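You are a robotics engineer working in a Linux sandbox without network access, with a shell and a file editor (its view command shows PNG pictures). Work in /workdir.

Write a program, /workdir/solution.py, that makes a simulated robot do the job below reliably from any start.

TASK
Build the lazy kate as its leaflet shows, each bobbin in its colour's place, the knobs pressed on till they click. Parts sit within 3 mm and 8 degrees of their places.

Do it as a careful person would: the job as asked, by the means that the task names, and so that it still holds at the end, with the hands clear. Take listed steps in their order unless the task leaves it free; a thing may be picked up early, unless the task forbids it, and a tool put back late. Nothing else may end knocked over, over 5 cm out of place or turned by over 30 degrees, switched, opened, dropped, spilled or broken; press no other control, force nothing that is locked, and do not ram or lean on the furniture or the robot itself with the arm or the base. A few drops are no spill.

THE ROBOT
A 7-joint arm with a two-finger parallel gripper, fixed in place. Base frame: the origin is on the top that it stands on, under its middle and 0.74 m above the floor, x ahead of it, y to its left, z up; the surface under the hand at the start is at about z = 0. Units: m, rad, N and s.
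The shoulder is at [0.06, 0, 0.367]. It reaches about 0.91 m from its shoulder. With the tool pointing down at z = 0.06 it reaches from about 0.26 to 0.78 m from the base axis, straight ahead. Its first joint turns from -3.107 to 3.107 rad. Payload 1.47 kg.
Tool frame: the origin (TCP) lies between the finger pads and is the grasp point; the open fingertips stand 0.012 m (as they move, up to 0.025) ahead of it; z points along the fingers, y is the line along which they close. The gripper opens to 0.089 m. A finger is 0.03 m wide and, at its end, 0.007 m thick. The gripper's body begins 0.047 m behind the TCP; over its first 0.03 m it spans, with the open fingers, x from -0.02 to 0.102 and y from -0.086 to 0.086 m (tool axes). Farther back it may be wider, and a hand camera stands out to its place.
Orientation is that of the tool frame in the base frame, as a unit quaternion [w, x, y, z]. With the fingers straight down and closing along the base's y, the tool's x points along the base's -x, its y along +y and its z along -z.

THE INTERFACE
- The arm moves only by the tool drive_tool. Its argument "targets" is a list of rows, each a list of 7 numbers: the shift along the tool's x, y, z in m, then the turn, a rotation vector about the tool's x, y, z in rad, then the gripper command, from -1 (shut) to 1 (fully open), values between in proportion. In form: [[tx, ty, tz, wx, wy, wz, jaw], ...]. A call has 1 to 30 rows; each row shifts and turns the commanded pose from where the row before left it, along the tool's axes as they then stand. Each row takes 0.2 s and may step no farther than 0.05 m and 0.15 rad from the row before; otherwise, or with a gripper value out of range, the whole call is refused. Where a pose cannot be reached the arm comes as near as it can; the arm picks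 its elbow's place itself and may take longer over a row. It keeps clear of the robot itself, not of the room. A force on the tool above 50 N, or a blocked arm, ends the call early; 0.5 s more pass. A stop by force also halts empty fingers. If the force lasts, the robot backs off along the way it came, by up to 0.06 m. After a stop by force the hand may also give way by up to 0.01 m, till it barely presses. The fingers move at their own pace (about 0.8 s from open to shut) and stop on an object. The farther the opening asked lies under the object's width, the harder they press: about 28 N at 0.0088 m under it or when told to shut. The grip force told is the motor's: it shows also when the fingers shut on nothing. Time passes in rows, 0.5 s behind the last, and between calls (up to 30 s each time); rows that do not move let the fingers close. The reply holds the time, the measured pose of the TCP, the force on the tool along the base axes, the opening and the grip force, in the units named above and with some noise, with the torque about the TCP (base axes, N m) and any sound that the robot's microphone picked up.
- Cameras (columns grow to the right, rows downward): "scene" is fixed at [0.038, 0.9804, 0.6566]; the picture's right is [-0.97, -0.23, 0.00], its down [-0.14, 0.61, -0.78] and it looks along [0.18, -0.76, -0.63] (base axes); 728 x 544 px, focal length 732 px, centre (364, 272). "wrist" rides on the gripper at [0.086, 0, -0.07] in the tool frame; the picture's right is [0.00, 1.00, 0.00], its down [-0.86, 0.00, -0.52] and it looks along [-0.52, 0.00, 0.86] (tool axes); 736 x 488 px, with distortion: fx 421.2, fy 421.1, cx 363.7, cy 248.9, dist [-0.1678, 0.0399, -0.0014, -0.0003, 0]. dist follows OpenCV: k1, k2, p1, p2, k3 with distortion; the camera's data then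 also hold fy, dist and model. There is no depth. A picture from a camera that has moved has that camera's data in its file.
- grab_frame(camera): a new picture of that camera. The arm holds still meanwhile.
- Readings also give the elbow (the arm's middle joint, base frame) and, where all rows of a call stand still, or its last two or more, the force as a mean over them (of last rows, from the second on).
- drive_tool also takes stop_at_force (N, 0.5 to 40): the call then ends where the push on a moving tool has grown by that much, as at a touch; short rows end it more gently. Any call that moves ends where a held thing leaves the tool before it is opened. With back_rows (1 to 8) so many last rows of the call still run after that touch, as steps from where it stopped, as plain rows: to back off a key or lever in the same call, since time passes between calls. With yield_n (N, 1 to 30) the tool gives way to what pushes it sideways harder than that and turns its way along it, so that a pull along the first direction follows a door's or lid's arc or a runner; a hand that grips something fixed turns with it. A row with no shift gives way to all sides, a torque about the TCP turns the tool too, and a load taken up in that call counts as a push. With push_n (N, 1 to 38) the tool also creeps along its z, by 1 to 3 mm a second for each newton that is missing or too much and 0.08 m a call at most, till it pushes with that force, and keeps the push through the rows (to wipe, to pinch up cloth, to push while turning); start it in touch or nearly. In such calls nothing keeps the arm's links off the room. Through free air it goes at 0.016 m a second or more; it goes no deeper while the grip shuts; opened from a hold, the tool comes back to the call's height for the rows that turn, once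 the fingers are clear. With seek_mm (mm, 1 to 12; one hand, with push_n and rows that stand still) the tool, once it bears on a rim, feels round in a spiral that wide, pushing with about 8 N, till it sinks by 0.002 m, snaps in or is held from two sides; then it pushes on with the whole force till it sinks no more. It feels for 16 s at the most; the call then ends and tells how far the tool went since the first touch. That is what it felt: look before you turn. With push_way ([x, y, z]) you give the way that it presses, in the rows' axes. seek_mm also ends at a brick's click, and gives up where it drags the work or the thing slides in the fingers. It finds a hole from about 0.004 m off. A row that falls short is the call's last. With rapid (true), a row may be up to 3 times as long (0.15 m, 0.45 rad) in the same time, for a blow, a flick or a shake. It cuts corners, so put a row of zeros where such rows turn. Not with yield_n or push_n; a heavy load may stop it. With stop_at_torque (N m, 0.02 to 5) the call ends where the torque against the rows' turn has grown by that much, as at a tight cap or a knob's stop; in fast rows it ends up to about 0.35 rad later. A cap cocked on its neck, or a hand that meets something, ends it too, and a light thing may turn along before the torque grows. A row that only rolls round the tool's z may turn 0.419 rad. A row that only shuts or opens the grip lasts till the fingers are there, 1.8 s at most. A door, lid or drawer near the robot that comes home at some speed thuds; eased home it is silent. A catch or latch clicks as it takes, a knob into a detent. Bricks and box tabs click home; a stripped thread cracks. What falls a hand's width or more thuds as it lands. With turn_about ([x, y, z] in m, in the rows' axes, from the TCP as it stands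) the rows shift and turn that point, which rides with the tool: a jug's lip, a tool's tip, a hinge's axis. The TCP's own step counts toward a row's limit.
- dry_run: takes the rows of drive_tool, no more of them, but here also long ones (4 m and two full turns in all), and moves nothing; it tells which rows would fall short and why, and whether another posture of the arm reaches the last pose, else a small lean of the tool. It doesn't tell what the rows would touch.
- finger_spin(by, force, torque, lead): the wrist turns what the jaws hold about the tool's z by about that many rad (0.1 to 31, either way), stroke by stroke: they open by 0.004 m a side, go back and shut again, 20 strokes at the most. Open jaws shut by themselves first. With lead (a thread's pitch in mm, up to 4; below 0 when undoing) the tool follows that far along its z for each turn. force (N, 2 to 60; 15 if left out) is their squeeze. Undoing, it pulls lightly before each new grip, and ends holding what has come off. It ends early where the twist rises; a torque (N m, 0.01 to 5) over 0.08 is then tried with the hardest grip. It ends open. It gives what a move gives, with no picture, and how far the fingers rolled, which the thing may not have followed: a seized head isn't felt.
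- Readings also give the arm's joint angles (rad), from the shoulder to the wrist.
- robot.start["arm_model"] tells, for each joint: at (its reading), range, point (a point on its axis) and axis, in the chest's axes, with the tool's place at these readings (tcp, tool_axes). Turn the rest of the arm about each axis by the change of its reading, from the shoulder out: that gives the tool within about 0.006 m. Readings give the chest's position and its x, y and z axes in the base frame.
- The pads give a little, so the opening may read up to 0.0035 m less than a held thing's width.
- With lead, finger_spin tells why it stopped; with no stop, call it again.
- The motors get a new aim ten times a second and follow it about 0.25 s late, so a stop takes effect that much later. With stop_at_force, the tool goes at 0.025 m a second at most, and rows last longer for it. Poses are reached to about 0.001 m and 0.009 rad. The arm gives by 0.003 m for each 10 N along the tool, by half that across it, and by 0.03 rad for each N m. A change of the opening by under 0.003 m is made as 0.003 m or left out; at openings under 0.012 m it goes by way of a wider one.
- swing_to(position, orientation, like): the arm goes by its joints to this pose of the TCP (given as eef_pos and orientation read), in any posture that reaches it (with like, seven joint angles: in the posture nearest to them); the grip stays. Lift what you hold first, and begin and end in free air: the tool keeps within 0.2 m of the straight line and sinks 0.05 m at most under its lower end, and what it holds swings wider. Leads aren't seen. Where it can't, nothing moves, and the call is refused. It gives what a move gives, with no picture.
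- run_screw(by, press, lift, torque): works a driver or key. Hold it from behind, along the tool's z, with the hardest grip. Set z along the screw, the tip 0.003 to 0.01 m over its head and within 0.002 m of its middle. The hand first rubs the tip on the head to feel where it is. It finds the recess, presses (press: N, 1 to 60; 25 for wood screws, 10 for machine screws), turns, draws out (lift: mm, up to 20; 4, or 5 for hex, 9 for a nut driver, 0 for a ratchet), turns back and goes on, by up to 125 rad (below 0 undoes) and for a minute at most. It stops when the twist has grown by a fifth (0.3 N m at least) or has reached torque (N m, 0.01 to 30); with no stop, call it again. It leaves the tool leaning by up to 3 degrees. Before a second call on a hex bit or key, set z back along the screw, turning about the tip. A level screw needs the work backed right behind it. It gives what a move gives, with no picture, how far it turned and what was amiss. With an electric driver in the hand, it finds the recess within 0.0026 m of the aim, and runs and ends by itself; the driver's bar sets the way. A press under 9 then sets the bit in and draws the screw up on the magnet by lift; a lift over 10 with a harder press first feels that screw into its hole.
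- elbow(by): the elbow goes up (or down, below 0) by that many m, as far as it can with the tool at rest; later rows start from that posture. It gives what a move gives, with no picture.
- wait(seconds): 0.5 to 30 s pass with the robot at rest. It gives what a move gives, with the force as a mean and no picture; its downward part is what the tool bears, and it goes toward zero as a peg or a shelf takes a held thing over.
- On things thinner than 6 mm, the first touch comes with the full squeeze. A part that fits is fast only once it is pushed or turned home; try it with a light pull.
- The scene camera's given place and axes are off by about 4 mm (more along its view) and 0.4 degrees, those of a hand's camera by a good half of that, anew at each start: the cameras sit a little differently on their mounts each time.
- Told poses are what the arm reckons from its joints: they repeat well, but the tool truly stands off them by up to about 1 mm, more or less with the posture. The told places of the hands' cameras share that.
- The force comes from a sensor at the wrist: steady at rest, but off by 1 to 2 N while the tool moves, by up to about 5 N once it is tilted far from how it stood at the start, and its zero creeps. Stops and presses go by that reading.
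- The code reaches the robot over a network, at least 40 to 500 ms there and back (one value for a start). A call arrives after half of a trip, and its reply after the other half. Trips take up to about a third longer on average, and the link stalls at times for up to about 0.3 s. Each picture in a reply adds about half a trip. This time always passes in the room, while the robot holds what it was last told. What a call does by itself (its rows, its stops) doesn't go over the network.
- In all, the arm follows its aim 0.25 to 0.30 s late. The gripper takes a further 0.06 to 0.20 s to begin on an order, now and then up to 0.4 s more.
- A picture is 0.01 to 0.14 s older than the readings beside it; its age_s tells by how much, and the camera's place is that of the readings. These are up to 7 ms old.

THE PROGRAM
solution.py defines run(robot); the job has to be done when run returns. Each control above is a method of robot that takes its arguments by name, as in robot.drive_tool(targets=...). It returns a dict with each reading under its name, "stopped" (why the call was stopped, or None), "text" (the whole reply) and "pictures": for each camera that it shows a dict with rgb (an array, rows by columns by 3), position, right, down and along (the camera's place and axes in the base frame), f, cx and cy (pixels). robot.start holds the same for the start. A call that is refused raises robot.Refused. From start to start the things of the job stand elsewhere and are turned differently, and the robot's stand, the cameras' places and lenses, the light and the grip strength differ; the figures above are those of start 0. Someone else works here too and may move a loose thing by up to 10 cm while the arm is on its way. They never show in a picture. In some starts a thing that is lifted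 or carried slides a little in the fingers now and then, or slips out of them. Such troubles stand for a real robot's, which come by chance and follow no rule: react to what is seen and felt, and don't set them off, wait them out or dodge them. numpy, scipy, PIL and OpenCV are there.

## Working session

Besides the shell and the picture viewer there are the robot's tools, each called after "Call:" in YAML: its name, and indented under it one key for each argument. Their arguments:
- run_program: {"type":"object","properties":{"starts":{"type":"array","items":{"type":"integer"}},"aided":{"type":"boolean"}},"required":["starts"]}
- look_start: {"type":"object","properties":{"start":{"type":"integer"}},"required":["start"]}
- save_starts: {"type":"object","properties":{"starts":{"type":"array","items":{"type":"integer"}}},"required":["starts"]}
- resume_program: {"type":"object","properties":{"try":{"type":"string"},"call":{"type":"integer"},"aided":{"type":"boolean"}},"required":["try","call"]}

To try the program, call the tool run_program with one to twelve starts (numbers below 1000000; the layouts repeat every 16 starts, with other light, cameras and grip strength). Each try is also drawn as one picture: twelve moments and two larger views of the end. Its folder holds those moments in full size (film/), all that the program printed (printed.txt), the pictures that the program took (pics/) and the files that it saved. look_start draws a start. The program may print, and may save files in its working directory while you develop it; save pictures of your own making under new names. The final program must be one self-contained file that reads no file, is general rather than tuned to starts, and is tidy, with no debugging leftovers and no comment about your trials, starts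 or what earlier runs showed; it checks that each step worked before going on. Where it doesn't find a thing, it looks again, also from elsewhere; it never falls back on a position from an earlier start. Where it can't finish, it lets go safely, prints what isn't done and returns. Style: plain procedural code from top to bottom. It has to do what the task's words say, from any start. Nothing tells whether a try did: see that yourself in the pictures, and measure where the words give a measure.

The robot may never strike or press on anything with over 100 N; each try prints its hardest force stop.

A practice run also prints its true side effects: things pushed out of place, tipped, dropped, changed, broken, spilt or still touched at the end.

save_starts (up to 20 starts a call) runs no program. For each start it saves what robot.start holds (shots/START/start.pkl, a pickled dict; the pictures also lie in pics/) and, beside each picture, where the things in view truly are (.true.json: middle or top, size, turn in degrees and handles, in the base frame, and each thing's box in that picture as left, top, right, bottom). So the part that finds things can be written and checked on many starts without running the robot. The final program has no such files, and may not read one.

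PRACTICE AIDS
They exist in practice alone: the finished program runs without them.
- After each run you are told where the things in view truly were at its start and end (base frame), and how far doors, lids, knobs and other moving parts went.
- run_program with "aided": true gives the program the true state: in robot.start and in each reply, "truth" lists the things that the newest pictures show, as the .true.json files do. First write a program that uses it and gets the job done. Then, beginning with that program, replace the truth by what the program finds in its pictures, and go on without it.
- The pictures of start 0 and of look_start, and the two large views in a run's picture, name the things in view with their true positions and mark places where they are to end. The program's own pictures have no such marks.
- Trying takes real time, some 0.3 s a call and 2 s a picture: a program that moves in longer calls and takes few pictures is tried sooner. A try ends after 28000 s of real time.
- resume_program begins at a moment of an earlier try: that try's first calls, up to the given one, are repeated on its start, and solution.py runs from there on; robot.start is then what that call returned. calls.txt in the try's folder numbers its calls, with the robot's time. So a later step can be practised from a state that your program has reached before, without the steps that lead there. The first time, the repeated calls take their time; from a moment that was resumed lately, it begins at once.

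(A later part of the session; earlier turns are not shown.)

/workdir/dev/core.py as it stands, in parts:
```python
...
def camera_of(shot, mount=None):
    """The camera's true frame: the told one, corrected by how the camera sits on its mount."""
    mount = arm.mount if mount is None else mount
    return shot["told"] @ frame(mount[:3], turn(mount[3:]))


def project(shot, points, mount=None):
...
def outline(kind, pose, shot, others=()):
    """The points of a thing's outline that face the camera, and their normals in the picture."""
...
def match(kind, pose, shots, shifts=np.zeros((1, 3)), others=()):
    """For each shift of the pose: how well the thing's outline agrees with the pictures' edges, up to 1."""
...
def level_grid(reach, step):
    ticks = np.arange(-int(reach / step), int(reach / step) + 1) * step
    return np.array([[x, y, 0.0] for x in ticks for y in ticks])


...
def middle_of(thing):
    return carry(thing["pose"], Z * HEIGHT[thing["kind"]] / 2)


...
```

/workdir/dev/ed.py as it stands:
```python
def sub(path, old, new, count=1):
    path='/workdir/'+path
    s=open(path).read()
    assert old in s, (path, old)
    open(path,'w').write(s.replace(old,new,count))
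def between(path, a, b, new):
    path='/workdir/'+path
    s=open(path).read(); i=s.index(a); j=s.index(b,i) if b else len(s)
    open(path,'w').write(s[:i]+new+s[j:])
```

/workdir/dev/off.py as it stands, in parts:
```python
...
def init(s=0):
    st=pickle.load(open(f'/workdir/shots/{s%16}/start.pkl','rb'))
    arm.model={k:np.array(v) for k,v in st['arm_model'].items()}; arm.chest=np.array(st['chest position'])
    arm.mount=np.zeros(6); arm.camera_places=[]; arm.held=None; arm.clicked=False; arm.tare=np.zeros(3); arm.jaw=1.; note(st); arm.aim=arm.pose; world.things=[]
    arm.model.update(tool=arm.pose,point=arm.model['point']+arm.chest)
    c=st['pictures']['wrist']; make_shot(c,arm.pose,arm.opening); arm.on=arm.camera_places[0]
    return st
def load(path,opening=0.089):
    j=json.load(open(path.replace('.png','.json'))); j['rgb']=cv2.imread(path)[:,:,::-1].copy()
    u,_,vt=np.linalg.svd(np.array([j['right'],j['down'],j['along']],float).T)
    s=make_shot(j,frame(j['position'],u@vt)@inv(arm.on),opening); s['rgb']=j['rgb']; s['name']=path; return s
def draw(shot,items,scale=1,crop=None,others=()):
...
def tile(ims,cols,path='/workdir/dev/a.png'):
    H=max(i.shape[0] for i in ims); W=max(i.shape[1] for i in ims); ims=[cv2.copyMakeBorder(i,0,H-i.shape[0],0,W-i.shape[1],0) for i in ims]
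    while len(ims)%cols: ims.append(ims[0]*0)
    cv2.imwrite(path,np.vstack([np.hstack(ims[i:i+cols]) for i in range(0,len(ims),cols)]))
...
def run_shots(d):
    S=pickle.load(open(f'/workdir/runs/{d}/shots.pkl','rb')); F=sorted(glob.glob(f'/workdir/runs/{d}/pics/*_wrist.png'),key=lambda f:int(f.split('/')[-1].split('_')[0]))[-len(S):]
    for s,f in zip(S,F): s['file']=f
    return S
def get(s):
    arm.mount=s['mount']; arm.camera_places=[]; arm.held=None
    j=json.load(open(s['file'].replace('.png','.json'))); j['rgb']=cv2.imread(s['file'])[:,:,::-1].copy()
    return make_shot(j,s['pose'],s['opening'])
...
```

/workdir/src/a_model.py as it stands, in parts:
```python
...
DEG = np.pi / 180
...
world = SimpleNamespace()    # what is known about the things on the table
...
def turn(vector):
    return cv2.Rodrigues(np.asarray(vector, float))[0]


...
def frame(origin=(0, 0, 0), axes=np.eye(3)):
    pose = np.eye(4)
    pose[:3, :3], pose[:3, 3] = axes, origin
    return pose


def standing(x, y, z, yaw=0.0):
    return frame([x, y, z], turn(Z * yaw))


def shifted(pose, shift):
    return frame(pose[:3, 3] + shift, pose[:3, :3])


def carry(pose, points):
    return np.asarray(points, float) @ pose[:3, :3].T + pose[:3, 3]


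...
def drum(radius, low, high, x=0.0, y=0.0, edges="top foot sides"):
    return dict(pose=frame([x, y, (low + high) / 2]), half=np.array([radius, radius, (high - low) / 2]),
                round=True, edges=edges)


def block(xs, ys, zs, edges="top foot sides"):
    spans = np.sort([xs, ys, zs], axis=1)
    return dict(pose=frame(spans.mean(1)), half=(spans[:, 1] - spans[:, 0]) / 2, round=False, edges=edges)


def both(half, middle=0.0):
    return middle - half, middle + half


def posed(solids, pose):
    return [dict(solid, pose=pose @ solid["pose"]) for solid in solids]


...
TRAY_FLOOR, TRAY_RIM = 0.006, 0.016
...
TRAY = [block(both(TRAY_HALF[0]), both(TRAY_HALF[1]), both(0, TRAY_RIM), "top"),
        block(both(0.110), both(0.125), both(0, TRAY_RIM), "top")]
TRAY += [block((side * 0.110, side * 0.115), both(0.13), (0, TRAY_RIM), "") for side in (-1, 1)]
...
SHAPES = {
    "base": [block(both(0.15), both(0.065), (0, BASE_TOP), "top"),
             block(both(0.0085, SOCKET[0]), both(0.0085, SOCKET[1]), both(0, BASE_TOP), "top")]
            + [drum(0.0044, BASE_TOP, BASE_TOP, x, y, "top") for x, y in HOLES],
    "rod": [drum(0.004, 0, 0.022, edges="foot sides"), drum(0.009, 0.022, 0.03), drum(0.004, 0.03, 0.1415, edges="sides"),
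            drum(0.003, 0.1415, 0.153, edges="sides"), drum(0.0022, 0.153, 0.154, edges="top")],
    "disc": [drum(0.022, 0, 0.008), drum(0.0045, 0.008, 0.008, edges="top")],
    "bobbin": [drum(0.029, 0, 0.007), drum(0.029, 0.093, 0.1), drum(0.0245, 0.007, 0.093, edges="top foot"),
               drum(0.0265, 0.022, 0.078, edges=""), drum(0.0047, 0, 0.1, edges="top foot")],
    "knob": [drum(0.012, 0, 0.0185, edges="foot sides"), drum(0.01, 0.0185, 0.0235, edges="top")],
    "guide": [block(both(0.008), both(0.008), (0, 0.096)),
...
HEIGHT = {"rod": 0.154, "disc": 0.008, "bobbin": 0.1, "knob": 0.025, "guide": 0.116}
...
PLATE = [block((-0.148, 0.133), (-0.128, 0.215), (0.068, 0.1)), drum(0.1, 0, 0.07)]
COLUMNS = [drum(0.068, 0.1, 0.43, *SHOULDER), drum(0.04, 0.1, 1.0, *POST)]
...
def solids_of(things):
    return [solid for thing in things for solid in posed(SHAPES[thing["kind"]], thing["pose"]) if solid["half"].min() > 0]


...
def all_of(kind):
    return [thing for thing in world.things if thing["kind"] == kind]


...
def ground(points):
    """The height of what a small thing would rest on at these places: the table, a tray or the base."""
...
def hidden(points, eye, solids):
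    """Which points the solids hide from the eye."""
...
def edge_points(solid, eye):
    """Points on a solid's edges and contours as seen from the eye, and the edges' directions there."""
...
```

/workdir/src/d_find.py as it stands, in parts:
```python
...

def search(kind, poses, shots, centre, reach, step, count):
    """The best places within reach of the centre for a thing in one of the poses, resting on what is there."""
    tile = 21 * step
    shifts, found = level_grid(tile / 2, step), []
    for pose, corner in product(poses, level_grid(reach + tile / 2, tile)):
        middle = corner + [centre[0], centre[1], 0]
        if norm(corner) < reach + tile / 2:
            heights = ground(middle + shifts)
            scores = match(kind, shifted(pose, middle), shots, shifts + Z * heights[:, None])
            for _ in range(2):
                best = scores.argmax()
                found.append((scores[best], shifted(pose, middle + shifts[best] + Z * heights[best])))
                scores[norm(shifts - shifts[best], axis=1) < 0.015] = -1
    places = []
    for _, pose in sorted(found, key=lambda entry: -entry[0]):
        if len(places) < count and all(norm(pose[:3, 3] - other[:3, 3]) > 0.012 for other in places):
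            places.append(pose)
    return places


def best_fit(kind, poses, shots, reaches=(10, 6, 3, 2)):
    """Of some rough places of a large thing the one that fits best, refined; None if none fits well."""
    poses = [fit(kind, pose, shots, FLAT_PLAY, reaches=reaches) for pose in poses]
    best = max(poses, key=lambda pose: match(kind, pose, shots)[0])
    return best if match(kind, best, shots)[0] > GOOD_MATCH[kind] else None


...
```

```bash
cd /workdir; python3 - <<'E'
import pickle,numpy as np
for s in (2,18,34,50,66,9,41,57,4,36,12,44):
    st=pickle.load(open(f'/workdir/shots/{s}/start.pkl','rb')); print(s,st['eef_pos'],st['joint angles'],st['elbow'])
E
```

```text
2 [0.4739, -0.2176, 0.2761] [-0.541, 0.051, 0.058, 2.136, -0.003, 0.956, 2.66] [0.1191, -0.0321, 0.6569]
18 [0.4205, 0.1122, 0.262] [1.169, -0.333, -0.84, 2.464, -0.309, 0.927, -2.594] [0.0722, -0.0729, 0.6552]
34 [0.4505, -0.0199, 0.3003] [-1.696, 0.948, 1.944, 2.292, -0.873, 1.407, -2.484] [0.0799, -0.2309, 0.5542]
50 [0.3891, -0.299, 0.3459] [-0.827, -0.094, 0.086, 2.091, 0.009, 1.147, 2.396] [0.0799, -0.015, 0.664]
66 [0.4657, -0.2614, 0.281] [-0.93, 0.098, 0.368, 2.07, -0.042, 0.981, 2.601] [0.121, -0.051, 0.654]
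9 [0.4066, -0.2203, 0.3439] [-0.752, -0.209, 0.173, 2.211, 0.038, 1.138, 2.541] [0.0588, 0.0139, 0.664]
41 [0.4585, 0.063, 0.2855] [1.518, -0.583, -1.227, 2.313, -0.611, 1.129, -2.499] [0.1019, -0.1492, 0.621]
57 [0.4597, -0.0014, 0.3403] [1.382, -0.719, -1.122, 2.21, -0.653, 1.349, -2.595] [0.0729, -0.1821, 0.6021]
4 [0.4574, 0.0698, 0.2766] [1.527, -0.546, -1.241, 2.33, -0.59, 1.086, -2.503] [0.1041, -0.1402, 0.6261]
36 [0.3449, -0.3296, 0.2967] [-0.897, -0.079, 0.038, 2.22, 0.003, 1.0, 2.281] [0.08, -0.0218, 0.6631]
12 [0.3835, 0.1603, 0.3464] [1.251, -0.504, -0.679, 2.349, -0.33, 1.215, -2.388] [0.058, -0.1111, 0.6429]
44 [0.0564, 0.4702, 0.2681] [1.456, 0.07, 0.124, 2.136, -0.01, 0.935, -1.555] [0.0621, 0.0732, 0.6559]
```

```bash
cd /workdir/dev; cat > drops.py <<'E'
from off import *
def cases(runs):
    for d in runs:
        S=run_shots(d)
        for c in json.load(open(f'/workdir/runs/{d}/cases.json')):
            ss=S[c['first']:c['first']+6]; known=ss[0]['things']; T={}
            for s in ss:
                tr=s['truth']; tr=tr['things'] if isinstance(tr,dict) else tr
                for t in tr: T[(t['name'],tuple(np.round(t['centre'],2)))]=t
            yield d,c,ss,list(T.values())
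if __name__=='__main__':
    init(0); ims=[]
    for d,c,ss,T in cases(sys.argv[1:]):
        k=c['kind']; new=[t for t in T if t['name'].split()[-1]==k and all(norm(middle_of(x)-t['centre'])>.006 for x in ss[0]['things'] if x['kind']==k)]
        print(d,k,c['k'],np.round(c['centre'][:2],3),[(t['centre'],t['tilt']) for t in new])
    for d in sys.argv[1:]:
        S=run_shots(d); ims+=[draw(get(S[i]),[]) for i in (-2,-14)]
    tile(ims,2)
E
python3 drops.py 014_start33 014_start35 014_start40
```

```text
014_start33 rod 10 [ 0.339 -0.054] [([0.391, -0.038, 0.013], 97)]
014_start33 knob 1 [ 0.283 -0.13 ] [([0.235, -0.19, 0.019], 0)]
014_start33 bobbin 7 [0.307 0.207] [([0.269, 0.377, 0.039], 96)]
014_start33 disc 3 [ 0.331 -0.106] [([0.312, -0.165, 0.014], 12)]
014_start33 guide 11 [0.307 0.194] [([0.321, 0.307, 0.019], 79)]
014_start33 rod 7 [0.363 0.082] [([0.381, 0.114, 0.007], 93), ([0.39, -0.038, 0.013], 97)]
014_start33 knob 10 [ 0.361 -0.012] [([0.234, -0.191, 0.019], 0), ([0.305, -0.071, 0.012], 90)]
014_start33 bobbin 8 [0.338 0.436] [([0.226, 0.479, 0.035], 90), ([0.268, 0.376, 0.04], 97)]
014_start33 rod 2 [ 0.4   -0.098] [([0.381, 0.114, 0.007], 93), ([0.398, -0.099, 0.02], 85), ([0.39, -0.038, 0.013], 97)]
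014_start33 knob 0 [ 0.251 -0.118] [([0.207, -0.149, 0.019], 0), ([0.234, -0.191, 0.019], 0), ([0.305, -0.071, 0.012], 90)]
014_start35 rod 5 [ 0.402 -0.007] [([0.419, -0.011, 0.017], 101)]
014_start35 knob 11 [ 0.294 -0.099] [([0.282, -0.127, 0.019], 0)]
014_start35 bobbin 7 [0.304 0.422] [([0.366, 0.448, 0.056], 0), ([0.353, 0.539, 0.035], 90)]
014_start35 guide 6 [0.321 0.385] [([0.286, 0.386, 0.017], 98)]
014_start35 rod 4 [0.392 0.086] [([0.411, 0.106, 0.007], 93), ([0.419, -0.011, 0.017], 101)]
014_start35 knob 1 [ 0.278 -0.003] [([0.241, -0.061, 0.019], 0), ([0.282, -0.127, 0.019], 0)]
014_start35 bobbin 5 [0.331 0.276] [([0.4, 0.362, 0.029], 90), ([0.353, 0.539, 0.035], 90)]
014_start35 rod 15 [0.372 0.198] [([0.411, 0.106, 0.007], 93), ([0.419, -0.011, 0.017], 101), ([0.371, 0.219, 0.007], 93)]
014_start35 knob 10 [0.309 0.087] [([0.241, -0.061, 0.019], 0), ([0.282, -0.127, 0.019], 0), ([0.321, 0.024, 0.013], 180)]
014_start40 rod 1 [ 0.378 -0.142] [([0.359, -0.105, 0.039], 92)]
014_start40 bobbin 0 [0.336 0.355] [([0.308, 0.426, 0.056], 0)]
014_start40 disc 8 [ 0.37  -0.014] [([0.338, -0.107, 0.025], 128)]
014_start40 guide 3 [0.351 0.367] [([0.355, 0.383, 0.02], 84)]
014_start40 rod 2 [ 0.37  -0.007] [([0.37, -0.017, 0.013], 97), ([0.359, -0.105, 0.039], 92)]
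014_start40 knob 5 [ 0.315 -0.008] [([0.333, -0.056, 0.012], 90), ([0.24, -0.169, 0.019], 0)]
014_start40 bobbin 3 [0.266 0.406] [([0.308, 0.426, 0.056], 0), ([0.226, 0.474, 0.056], 0)]
014_start40 rod 9 [ 0.384 -0.002] [([0.37, -0.017, 0.013], 97), ([0.358, -0.105, 0.039], 92), ([0.39, 0.029, 0.007], 93)]
014_start40 knob 9 [ 0.344 -0.014] [([0.333, -0.056, 0.012], 90), ([0.292, -0.113, 0.026], 90), ([0.239, -0.169, 0.019], 0)]
014_start40 disc 3 [ 0.338 -0.13 ] [([0.342, -0.107, 0.01], 180), ([0.324, -0.214, 0.01], 0)]
```

View /workdir/dev/a.png

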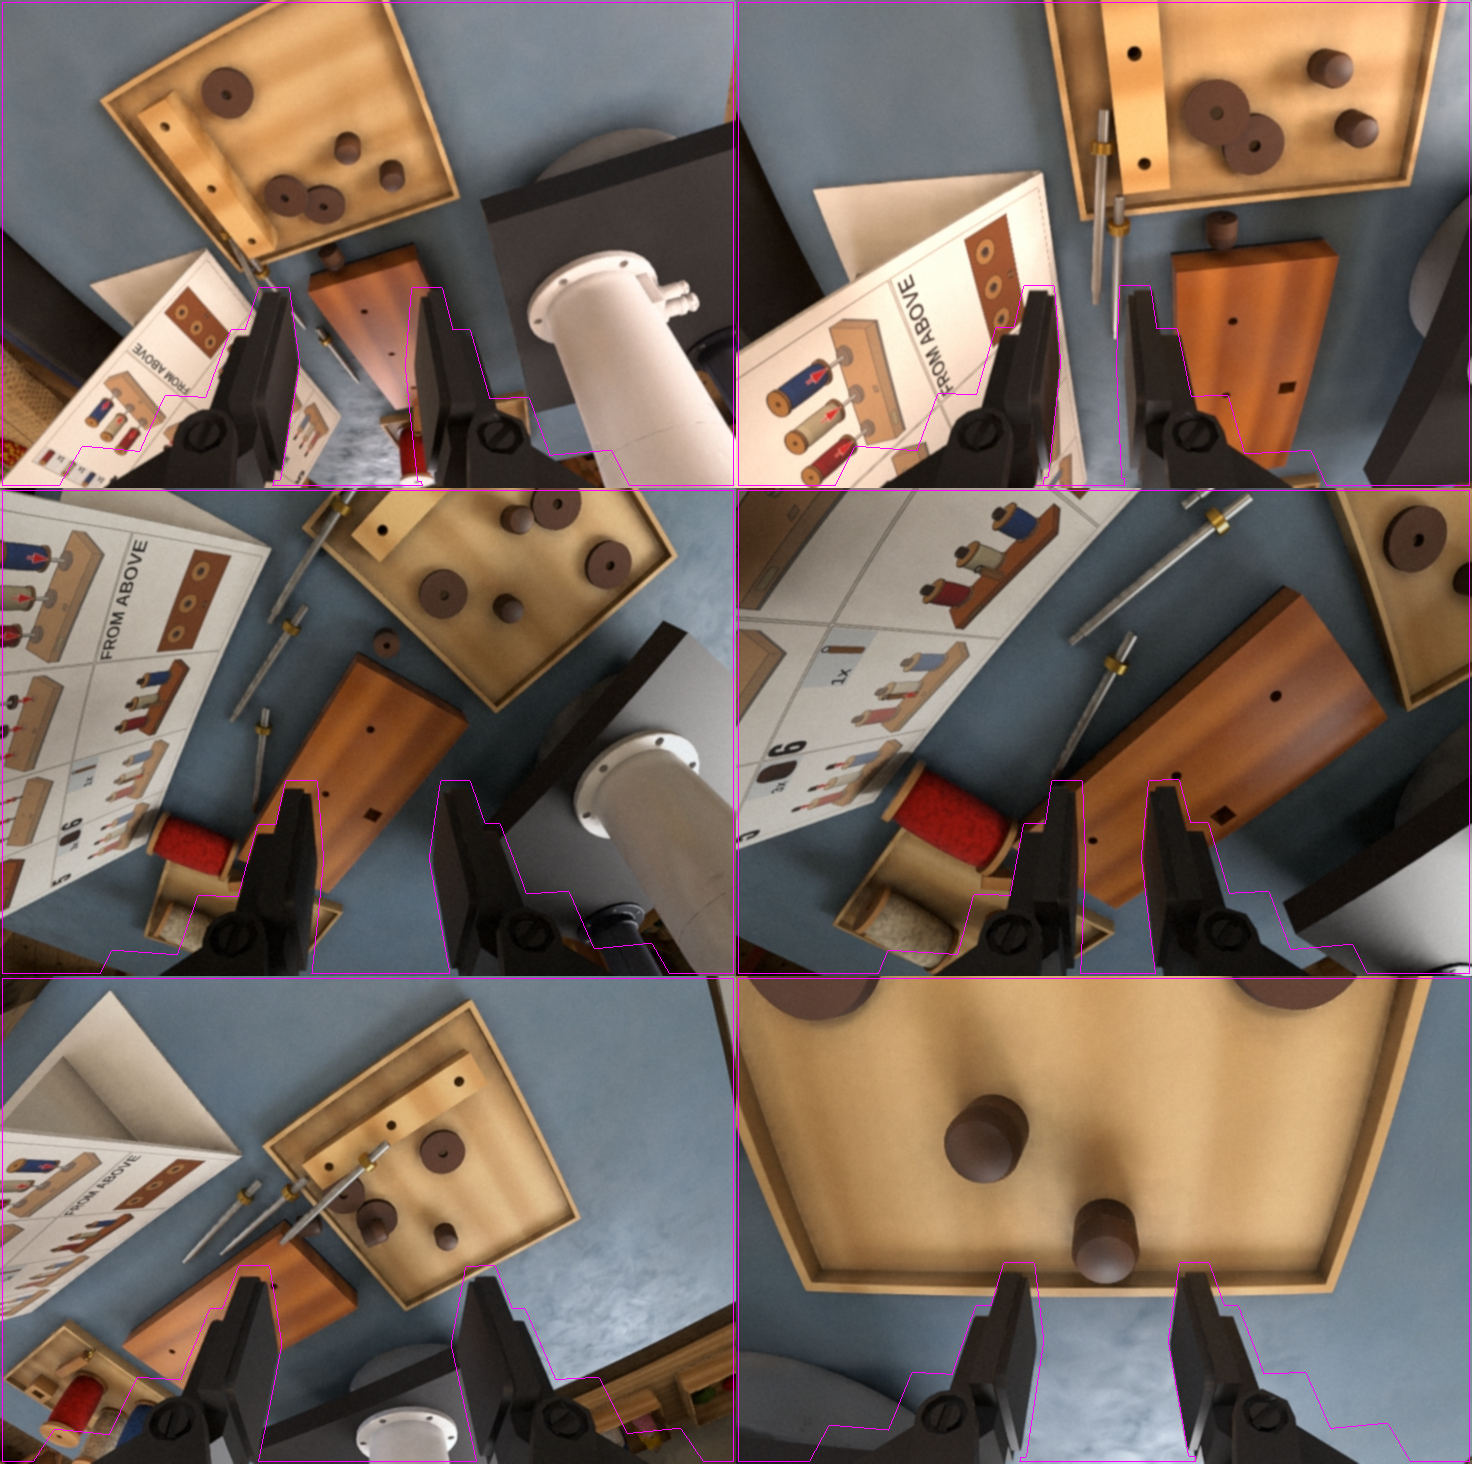

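```bash
cd /workdir; cat > /tmp/e4.py <<'E'
import sys; sys.path.insert(0,'/workdir/dev')
from ed import *
sub('src/a_model.py','''        block(both(0.110), both(0.125), both(0, TRAY_RIM), "top")]''','''        block(both(0.110), both(0.125), both(0, TRAY_RIM), "top"), block(both(0.110), both(0.125), both(0, TRAY_FLOOR), "")]''')
sub('src/a_model.py','drum(0.01, 0.0185, 0.0235, edges="top")]','drum(0.01, 0.0185, 0.0235, edges="top"),\n             drum(0.003, 0, 0, edges="top")]')
sub('src/a_model.py','drum(0.0045, 0.008, 0.008, edges="top")]','drum(0.0045, 0, 0.008, edges="top foot")]')
sub('src/a_model.py','''def carry(pose, points):''','''def swivelled(pose, point, vector):
    return frame(point, turn(vector)) @ shifted(pose, -point)


def carry(pose, points):''')
between('src/d_find.py','def search(kind','def best_fit','''def search(kind, poses, shots, centre, reach, step, count):
    """The best places within reach of the centre for a thing in one of the poses, resting on what is there."""
    tile, found = 21 * step, []
    screens = solids_of(all_of("leaflet")) + PLATE + COLUMNS
    for corner in level_grid(reach + tile / 2, tile):
        places = level_grid(tile / 2, step) + corner + [centre[0], centre[1], 0]
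        places[:, 2] = ground(places)
        places = places[~np.all([hidden(places + Z * 0.01, camera_of(shot)[:3, 3], screens) for shot in shots], axis=0)]
        for pose in poses if len(places) and norm(corner) < reach + tile / 2 else ():
            scores = match(kind, shifted(pose, places.mean(0)), shots, places - places.mean(0))
            for _ in range(2):
                best = scores.argmax()
                found.append((scores[best], shifted(pose, places[best]), places[best]))
                scores[norm(places - places[best], axis=1) < 0.015] = -1
    kept = []
    for _, pose, place in sorted(found, key=lambda entry: -entry[0]):
        if len(kept) < count and all(norm(place - other) > max(0.012, HEIGHT.get(kind, 0) / 4) for _, other in kept):
            kept.append((pose, place))
    return [pose for pose, _ in kept]


''')
open('/workdir/src/d_stray.py','w').write('''

# ---------------------------------------------------------------- parts that have fallen or been moved

# How a loose part can rest: the height of its middle, its axis's angle from upright and its roll about that axis.
RESTS = {"rod": [(0.0066, 93, 0)], "disc": [(0.004, 0, 0), (0.013, 25, 0)], "bobbin": [(0.05, 0, 0), (0.029, 90, 0)],
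         "knob": [(0.0125, 0, 0), (0.012, 90, 0), (0.011, 180, 0)],
         "guide": [(0.058, 0, 0), (0.008, 90, 90), (0.01, 88, 0)]}


def resting_poses(kind, yaw_step):
    poses = []
    for height, pitch, roll in RESTS[kind]:
        rest = frame(Z * height, turn(Y * pitch * DEG) @ turn(Z * roll * DEG)) @ frame(-Z * HEIGHT[kind] / 2)
        count = 12 if pitch % 180 == 0 else int(2 * np.pi / min(yaw_step, 0.5))
        count = 1 if pitch % 180 == 0 and kind != "guide" else count
        poses += [standing(0, 0, 0, yaw) @ rest for yaw in np.linspace(0, 2 * np.pi, count, endpoint=False)]
    return poses


def unexplained(shot):
    """The picture without the edges of the things that are known."""
    eye, keep = camera_of(shot)[:3, 3], np.ones(shot["clear"].shape, np.uint8)
    solids = [solid for thing in world.things for solid in posed(SHAPES[thing["kind"]], thing["pose"])]
    points, ways = (np.vstack(parts) for parts in zip(*[edge_points(dict(solid, edges="top foot sides"), eye) for solid in solids]))
    shown = ~hidden(points, eye, solids) & ((points - eye) @ shot["told"][:3, 2] > 0.05)
    ways = ways * np.repeat([min(0.0065, solid["half"].max() / 8) for solid in solids],
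                            [len(edge_points(dict(solid, edges="top foot sides"), eye)[0]) for solid in solids])[:, None]
    lines = np.stack([project(shot, points - ways), project(shot, points + ways)], axis=1)[shown]
    cv2.polylines(keep, np.rint(lines).astype(np.int32), False, 0, 4)
    return dict(shot, edges=shot["edges"] * keep)


def lean(kind, pose, shots, eye):
    """Refine a pose that looks right from the eye, letting the part lie higher and lean on something."""
    random = np.random.default_rng(0)
    for scale in (1, 0.6, 0.35, 0.2):
        middle = middle_of(dict(kind=kind, pose=pose))
        ray = (eye - middle) / (eye - middle)[2]
        shifts = scale * random.normal(size=(400, 5)) @ np.vstack([0.002 * np.eye(3), 0.015 * ray, 0.005 * pose[:3, 2]])
        turns = scale * random.normal(size=(60, 3)) * (0.17, 0.17, 0.07)
        shifts[0] = turns[0] = 0
        tries = [swivelled(pose, middle, vector) for vector in turns]
        scores = np.array([match(kind, tried, shots, shifts) for tried in tries])
        row, column = np.unravel_index(scores.argmax(), scores.shape)
        pose = shifted(tries[row], shifts[column])
    return pose
''')
E
python3 /tmp/e4.py; python3 dev/build.py debug; cd dev; cat > t23.py <<'E'
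from drops import *
init(0)
for d,c,ss,T in cases(sys.argv[2:]):
    k=c['kind']
    if k not in sys.argv[1].split(','): continue
    world.things=[dict(t) for t in ss[0]['things']]
    new=[t for t in T if t['name'].split()[-1]==k and all(norm(middle_of(x)-t['centre'])>.006 for x in world.things if x['kind']==k)]
    shots=[unexplained(get(s)) for s in ss[3:]]; t0=time.process_time()
    print(d,k,[(t['centre'],t['tilt']) for t in new])
    for sh in shots:
        R=search(k,resting_poses(k,.008/HEIGHT[k]),[sh],c['centre'],.2,.003,3); t1=time.process_time(); o=[]
        for p in R:
            q=lean(k,p,shots,camera_of(sh)[:3,3]); m=middle_of(dict(kind=k,pose=q)); t=min(new,key=lambda t:norm(m-t['centre']))
            o.append(f"{match(k,p,[sh])[0]:.2f}>{match(k,q,shots)[0]:.2f} d{norm(m-t['centre'])*1000:.0f} t{np.arccos(q[2,2])/DEG-t['tilt']:.0f}")
        print('   ',' | '.join(o),f'{t1-t0:.0f}s {time.process_time()-t1:.0f}s',flush=True); t0=time.process_time()
E
export OMP_NUM_THREADS=1 OPENBLAS_NUM_THREADS=1; (timeout 560 python3 t23.py rod,guide 014_start33 > /tmp/a1 & timeout 560 python3 t23.py knob,disc,bobbin 014_start33 014_start35 > /tmp/a2; wait); cat /tmp/a1 /tmp/a2
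```

```text
014_start33 rod [([0.391, -0.038, 0.013], 97)]
    0.60>0.44 d30 t-11 | 0.44>0.22 d150 t-20 | 0.40>0.44 d238 t12 27s 12s
    0.49>0.55 d1 t-1 | 0.43>0.43 d237 t15 | 0.39>0.24 d197 t10 28s 12s
    0.46>0.54 d2 t-0 | 0.41>0.39 d193 t-8 | 0.33>0.35 d116 t-9 27s 12s
014_start33 guide [([0.321, 0.307, 0.019], 79)]
    0.67>0.35 d189 t3 | 0.58>0.34 d154 t34 | 0.58>0.36 d69 t2 39s 10s
    0.68>0.30 d302 t-13 | 0.63>0.55 d2 t2 | 0.08>0.26 d162 t-67 39s 10s
    0.66>0.55 d1 t1 | 0.49>0.41 d313 t4 | 0.48>0.30 d318 t-8 39s 10s
014_start33 rod [([0.381, 0.114, 0.007], 93), ([0.39, -0.038, 0.013], 97)]
    0.63>0.69 d1 t-1 | 0.38>0.44 d30 t-39 | 0.38>0.62 d2 t1 23s 11s
    0.51>0.70 d2 t-2 | 0.45>0.61 d2 t1 | 0.38>0.31 d179 t-6 24s 11s
    0.61>0.70 d1 t-2 | 0.58>0.46 d33 t-3 | 0.44>0.40 d30 t-19 24s 12s
014_start33 rod [([0.381, 0.114, 0.007], 93), ([0.398, -0.099, 0.02], 85), ([0.39, -0.038, 0.013], 97)]
    0.60>0.72 d2 t-1 | 0.51>0.53 d2 t-1 | 0.36>0.48 d29 t-31 22s 12s
    0.62>0.71 d2 t-1 | 0.48>0.54 d3 t-0 | 0.40>0.53 d1 t-1 28s 12s
    0.54>0.54 d2 t-1 | 0.51>0.48 d29 t-20 | 0.43>0.27 d80 t-14 28s 12s
014_start33 knob [([0.235, -0.19, 0.019], 0)]
    0.82>0.87 d2 t1 | 0.68>0.30 d82 t89 | 0.58>0.28 d87 t92 3s 6s
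    0.81>0.43 d173 t87 | 0.76>0.43 d142 t86 | 0.84>0.87 d3 t1 3s 6s
    0.80>0.33 d312 t88 | 0.75>0.36 d311 t90 | 0.86>0.31 d196 t95 3s 6s
014_start33 bobbin [([0.269, 0.377, 0.039], 96)]
    0.60>0.64 d3 t-0 | 0.36>0.38 d280 t-4 | 0.34>0.32 d68 t12 25s 15s
    0.42>0.38 d389 t-13 | 0.47>0.65 d3 t-12 | 0.34>0.39 d287 t-8 25s 15s
    0.39>0.65 d3 t1 | 0.28>0.35 d408 t4 | 0.36>0.24 d101 t-1 24s 15s
014_start33 disc [([0.312, -0.165, 0.014], 12)]
    0.59>0.71 d3 t-10 | 0.38>0.31 d110 t9 | 0.34>0.33 d79 t24 2s 7s
    0.75>0.71 d2 t-9 | 0.39>0.33 d114 t17 | 0.39>0.34 d84 t2 2s 8s
    0.72>0.71 d3 t-11 | 0.35>0.35 d83 t2 | 0.34>0.33 d113 t2 2s 7s
014_start33 knob [([0.234, -0.191, 0.019], 0), ([0.305, -0.071, 0.012], 90)]
    0.81>0.86 d3 t2 | 0.53>0.41 d235 t0 | 0.46>0.30 d34 t84 2s 6s
    0.82>0.86 d2 t1 | 0.51>0.54 d4 t3 | 0.53>0.16 d253 t2 2s 6s
    0.84>0.86 d2 t1 | 0.76>0.36 d214 t-10 | 0.54>0.38 d195 t1 2s 6s
014_start33 bobbin [([0.226, 0.479, 0.035], 90), ([0.268, 0.376, 0.04], 97)]
    0.61>0.53 d3 t-2 | 0.57>0.65 d2 t-0 | 0.37>0.30 d167 t-4 27s 15s
    0.49>0.64 d2 t-13 | 0.40>0.29 d202 t4 | 0.39>0.26 d214 t-10 26s 14s
    0.54>0.64 d2 t-0 | 0.37>0.30 d97 t-11 | 0.42>0.53 d3 t2 27s 15s
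014_start33 knob [([0.207, -0.149, 0.019], 0), ([0.234, -0.191, 0.019], 0), ([0.305, -0.071, 0.012], 90)]
    0.83>0.88 d2 t2 | 0.84>0.89 d2 t2 | 0.40>0.69 d123 t3 3s 6s
    0.82>0.89 d2 t1 | 0.71>0.40 d138 t87 | 0.81>0.88 d2 t3 3s 6s
    0.86>0.89 d2 t2 | 0.83>0.88 d2 t1 | 0.49>0.31 d173 t-5 3s 6s
014_start35 knob [([0.282, -0.127, 0.019], 0)]
    0.96>0.39 d209 t91 | 0.97>0.39 d203 t89 | 0.70>0.79 d1 t2 3s 6s
    0.76>0.79 d1 t3 | 0.56>0.24 d217 t90 | 0.53>0.27 d291 t87 3s 6s
    0.97>0.28 d209 t88 | 0.99>0.30 d212 t91 | 0.84>0.79 d1 t2 3s 6s
014_start35 bobbin [([0.366, 0.448, 0.056], 0), ([0.353, 0.539, 0.035], 90)]
    0.37>0.47 d2 t0 | 0.39>0.17 d220 t-5 | 0.40>0.36 d70 t2 26s 15s
    0.47>0.36 d72 t1 | 0.57>0.58 d1 t-1 | 0.45>0.47 d2 t0 27s 15s
    0.57>0.59 d1 t1 | 0.54>0.47 d2 t0 | 0.40>0.23 d80 t86 26s 14s
014_start35 knob [([0.241, -0.061, 0.019], 0), ([0.282, -0.127, 0.019], 0)]
    0.92>0.43 d129 t92 | 0.88>0.87 d1 t1 | 0.78>0.42 d134 t92 2s 6s
    0.82>0.87 d1 t1 | 0.71>0.77 d2 t3 | 0.57>0.30 d148 t90 3s 5s
    0.89>0.87 d1 t1 | 0.93>0.44 d310 t87 | 0.88>0.35 d223 t83 3s 6s/workdir/dev/core.py:276: RuntimeWarning: invalid value encountered in divide
  ways.append(np.tile((end - start) / norm(end - start), (count, 1)))
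/workdir/dev/core.py:276: RuntimeWarning: invalid value encountered in divide
  ways.append(np.tile((end - start) / norm(end - start), (count, 1)))
/workdir/dev/core.py:946: RuntimeWarning: invalid value encountered in cast
  cv2.polylines(keep, np.rint(lines).astype(np.int32), False, 0, 4)
/workdir/dev/core.py:946: RuntimeWarning: invalid value encountered in cast
  cv2.polylines(keep, np.rint(lines).astype(np.int32), False, 0, 4)
```

```bash
cd /workdir/dev; cat > t24.py <<'E'
from drops import *
init(0); ims=[]
for d,c,ss,T in cases(['014_start35','014_start40']):
    k=c['kind']
    if k!='knob' or c['k'] not in (11,10,5,9): continue
    world.things=[dict(t) for t in ss[0]['things']]
    raw=get(ss[3]); sh=unexplained(raw)
    R=search(k,resting_poses(k,.5),[sh],c['centre'],.2,.003,2)
    for p in R: ims.append(draw(raw,[(k,p)],4,300)); print(match(k,p,[sh]),len(outline(k,p,sh)[0]))
tile(ims,4)
E
python3 t24.py 2>/dev/null
```

```text
[0.98981179] 79
[0.97985144] 80
[0.84699002] 64
[0.63752615] 64
[0.84180848] 64
[0.76891424] 78
[0.86142508] 64
[0.599552] 79
```

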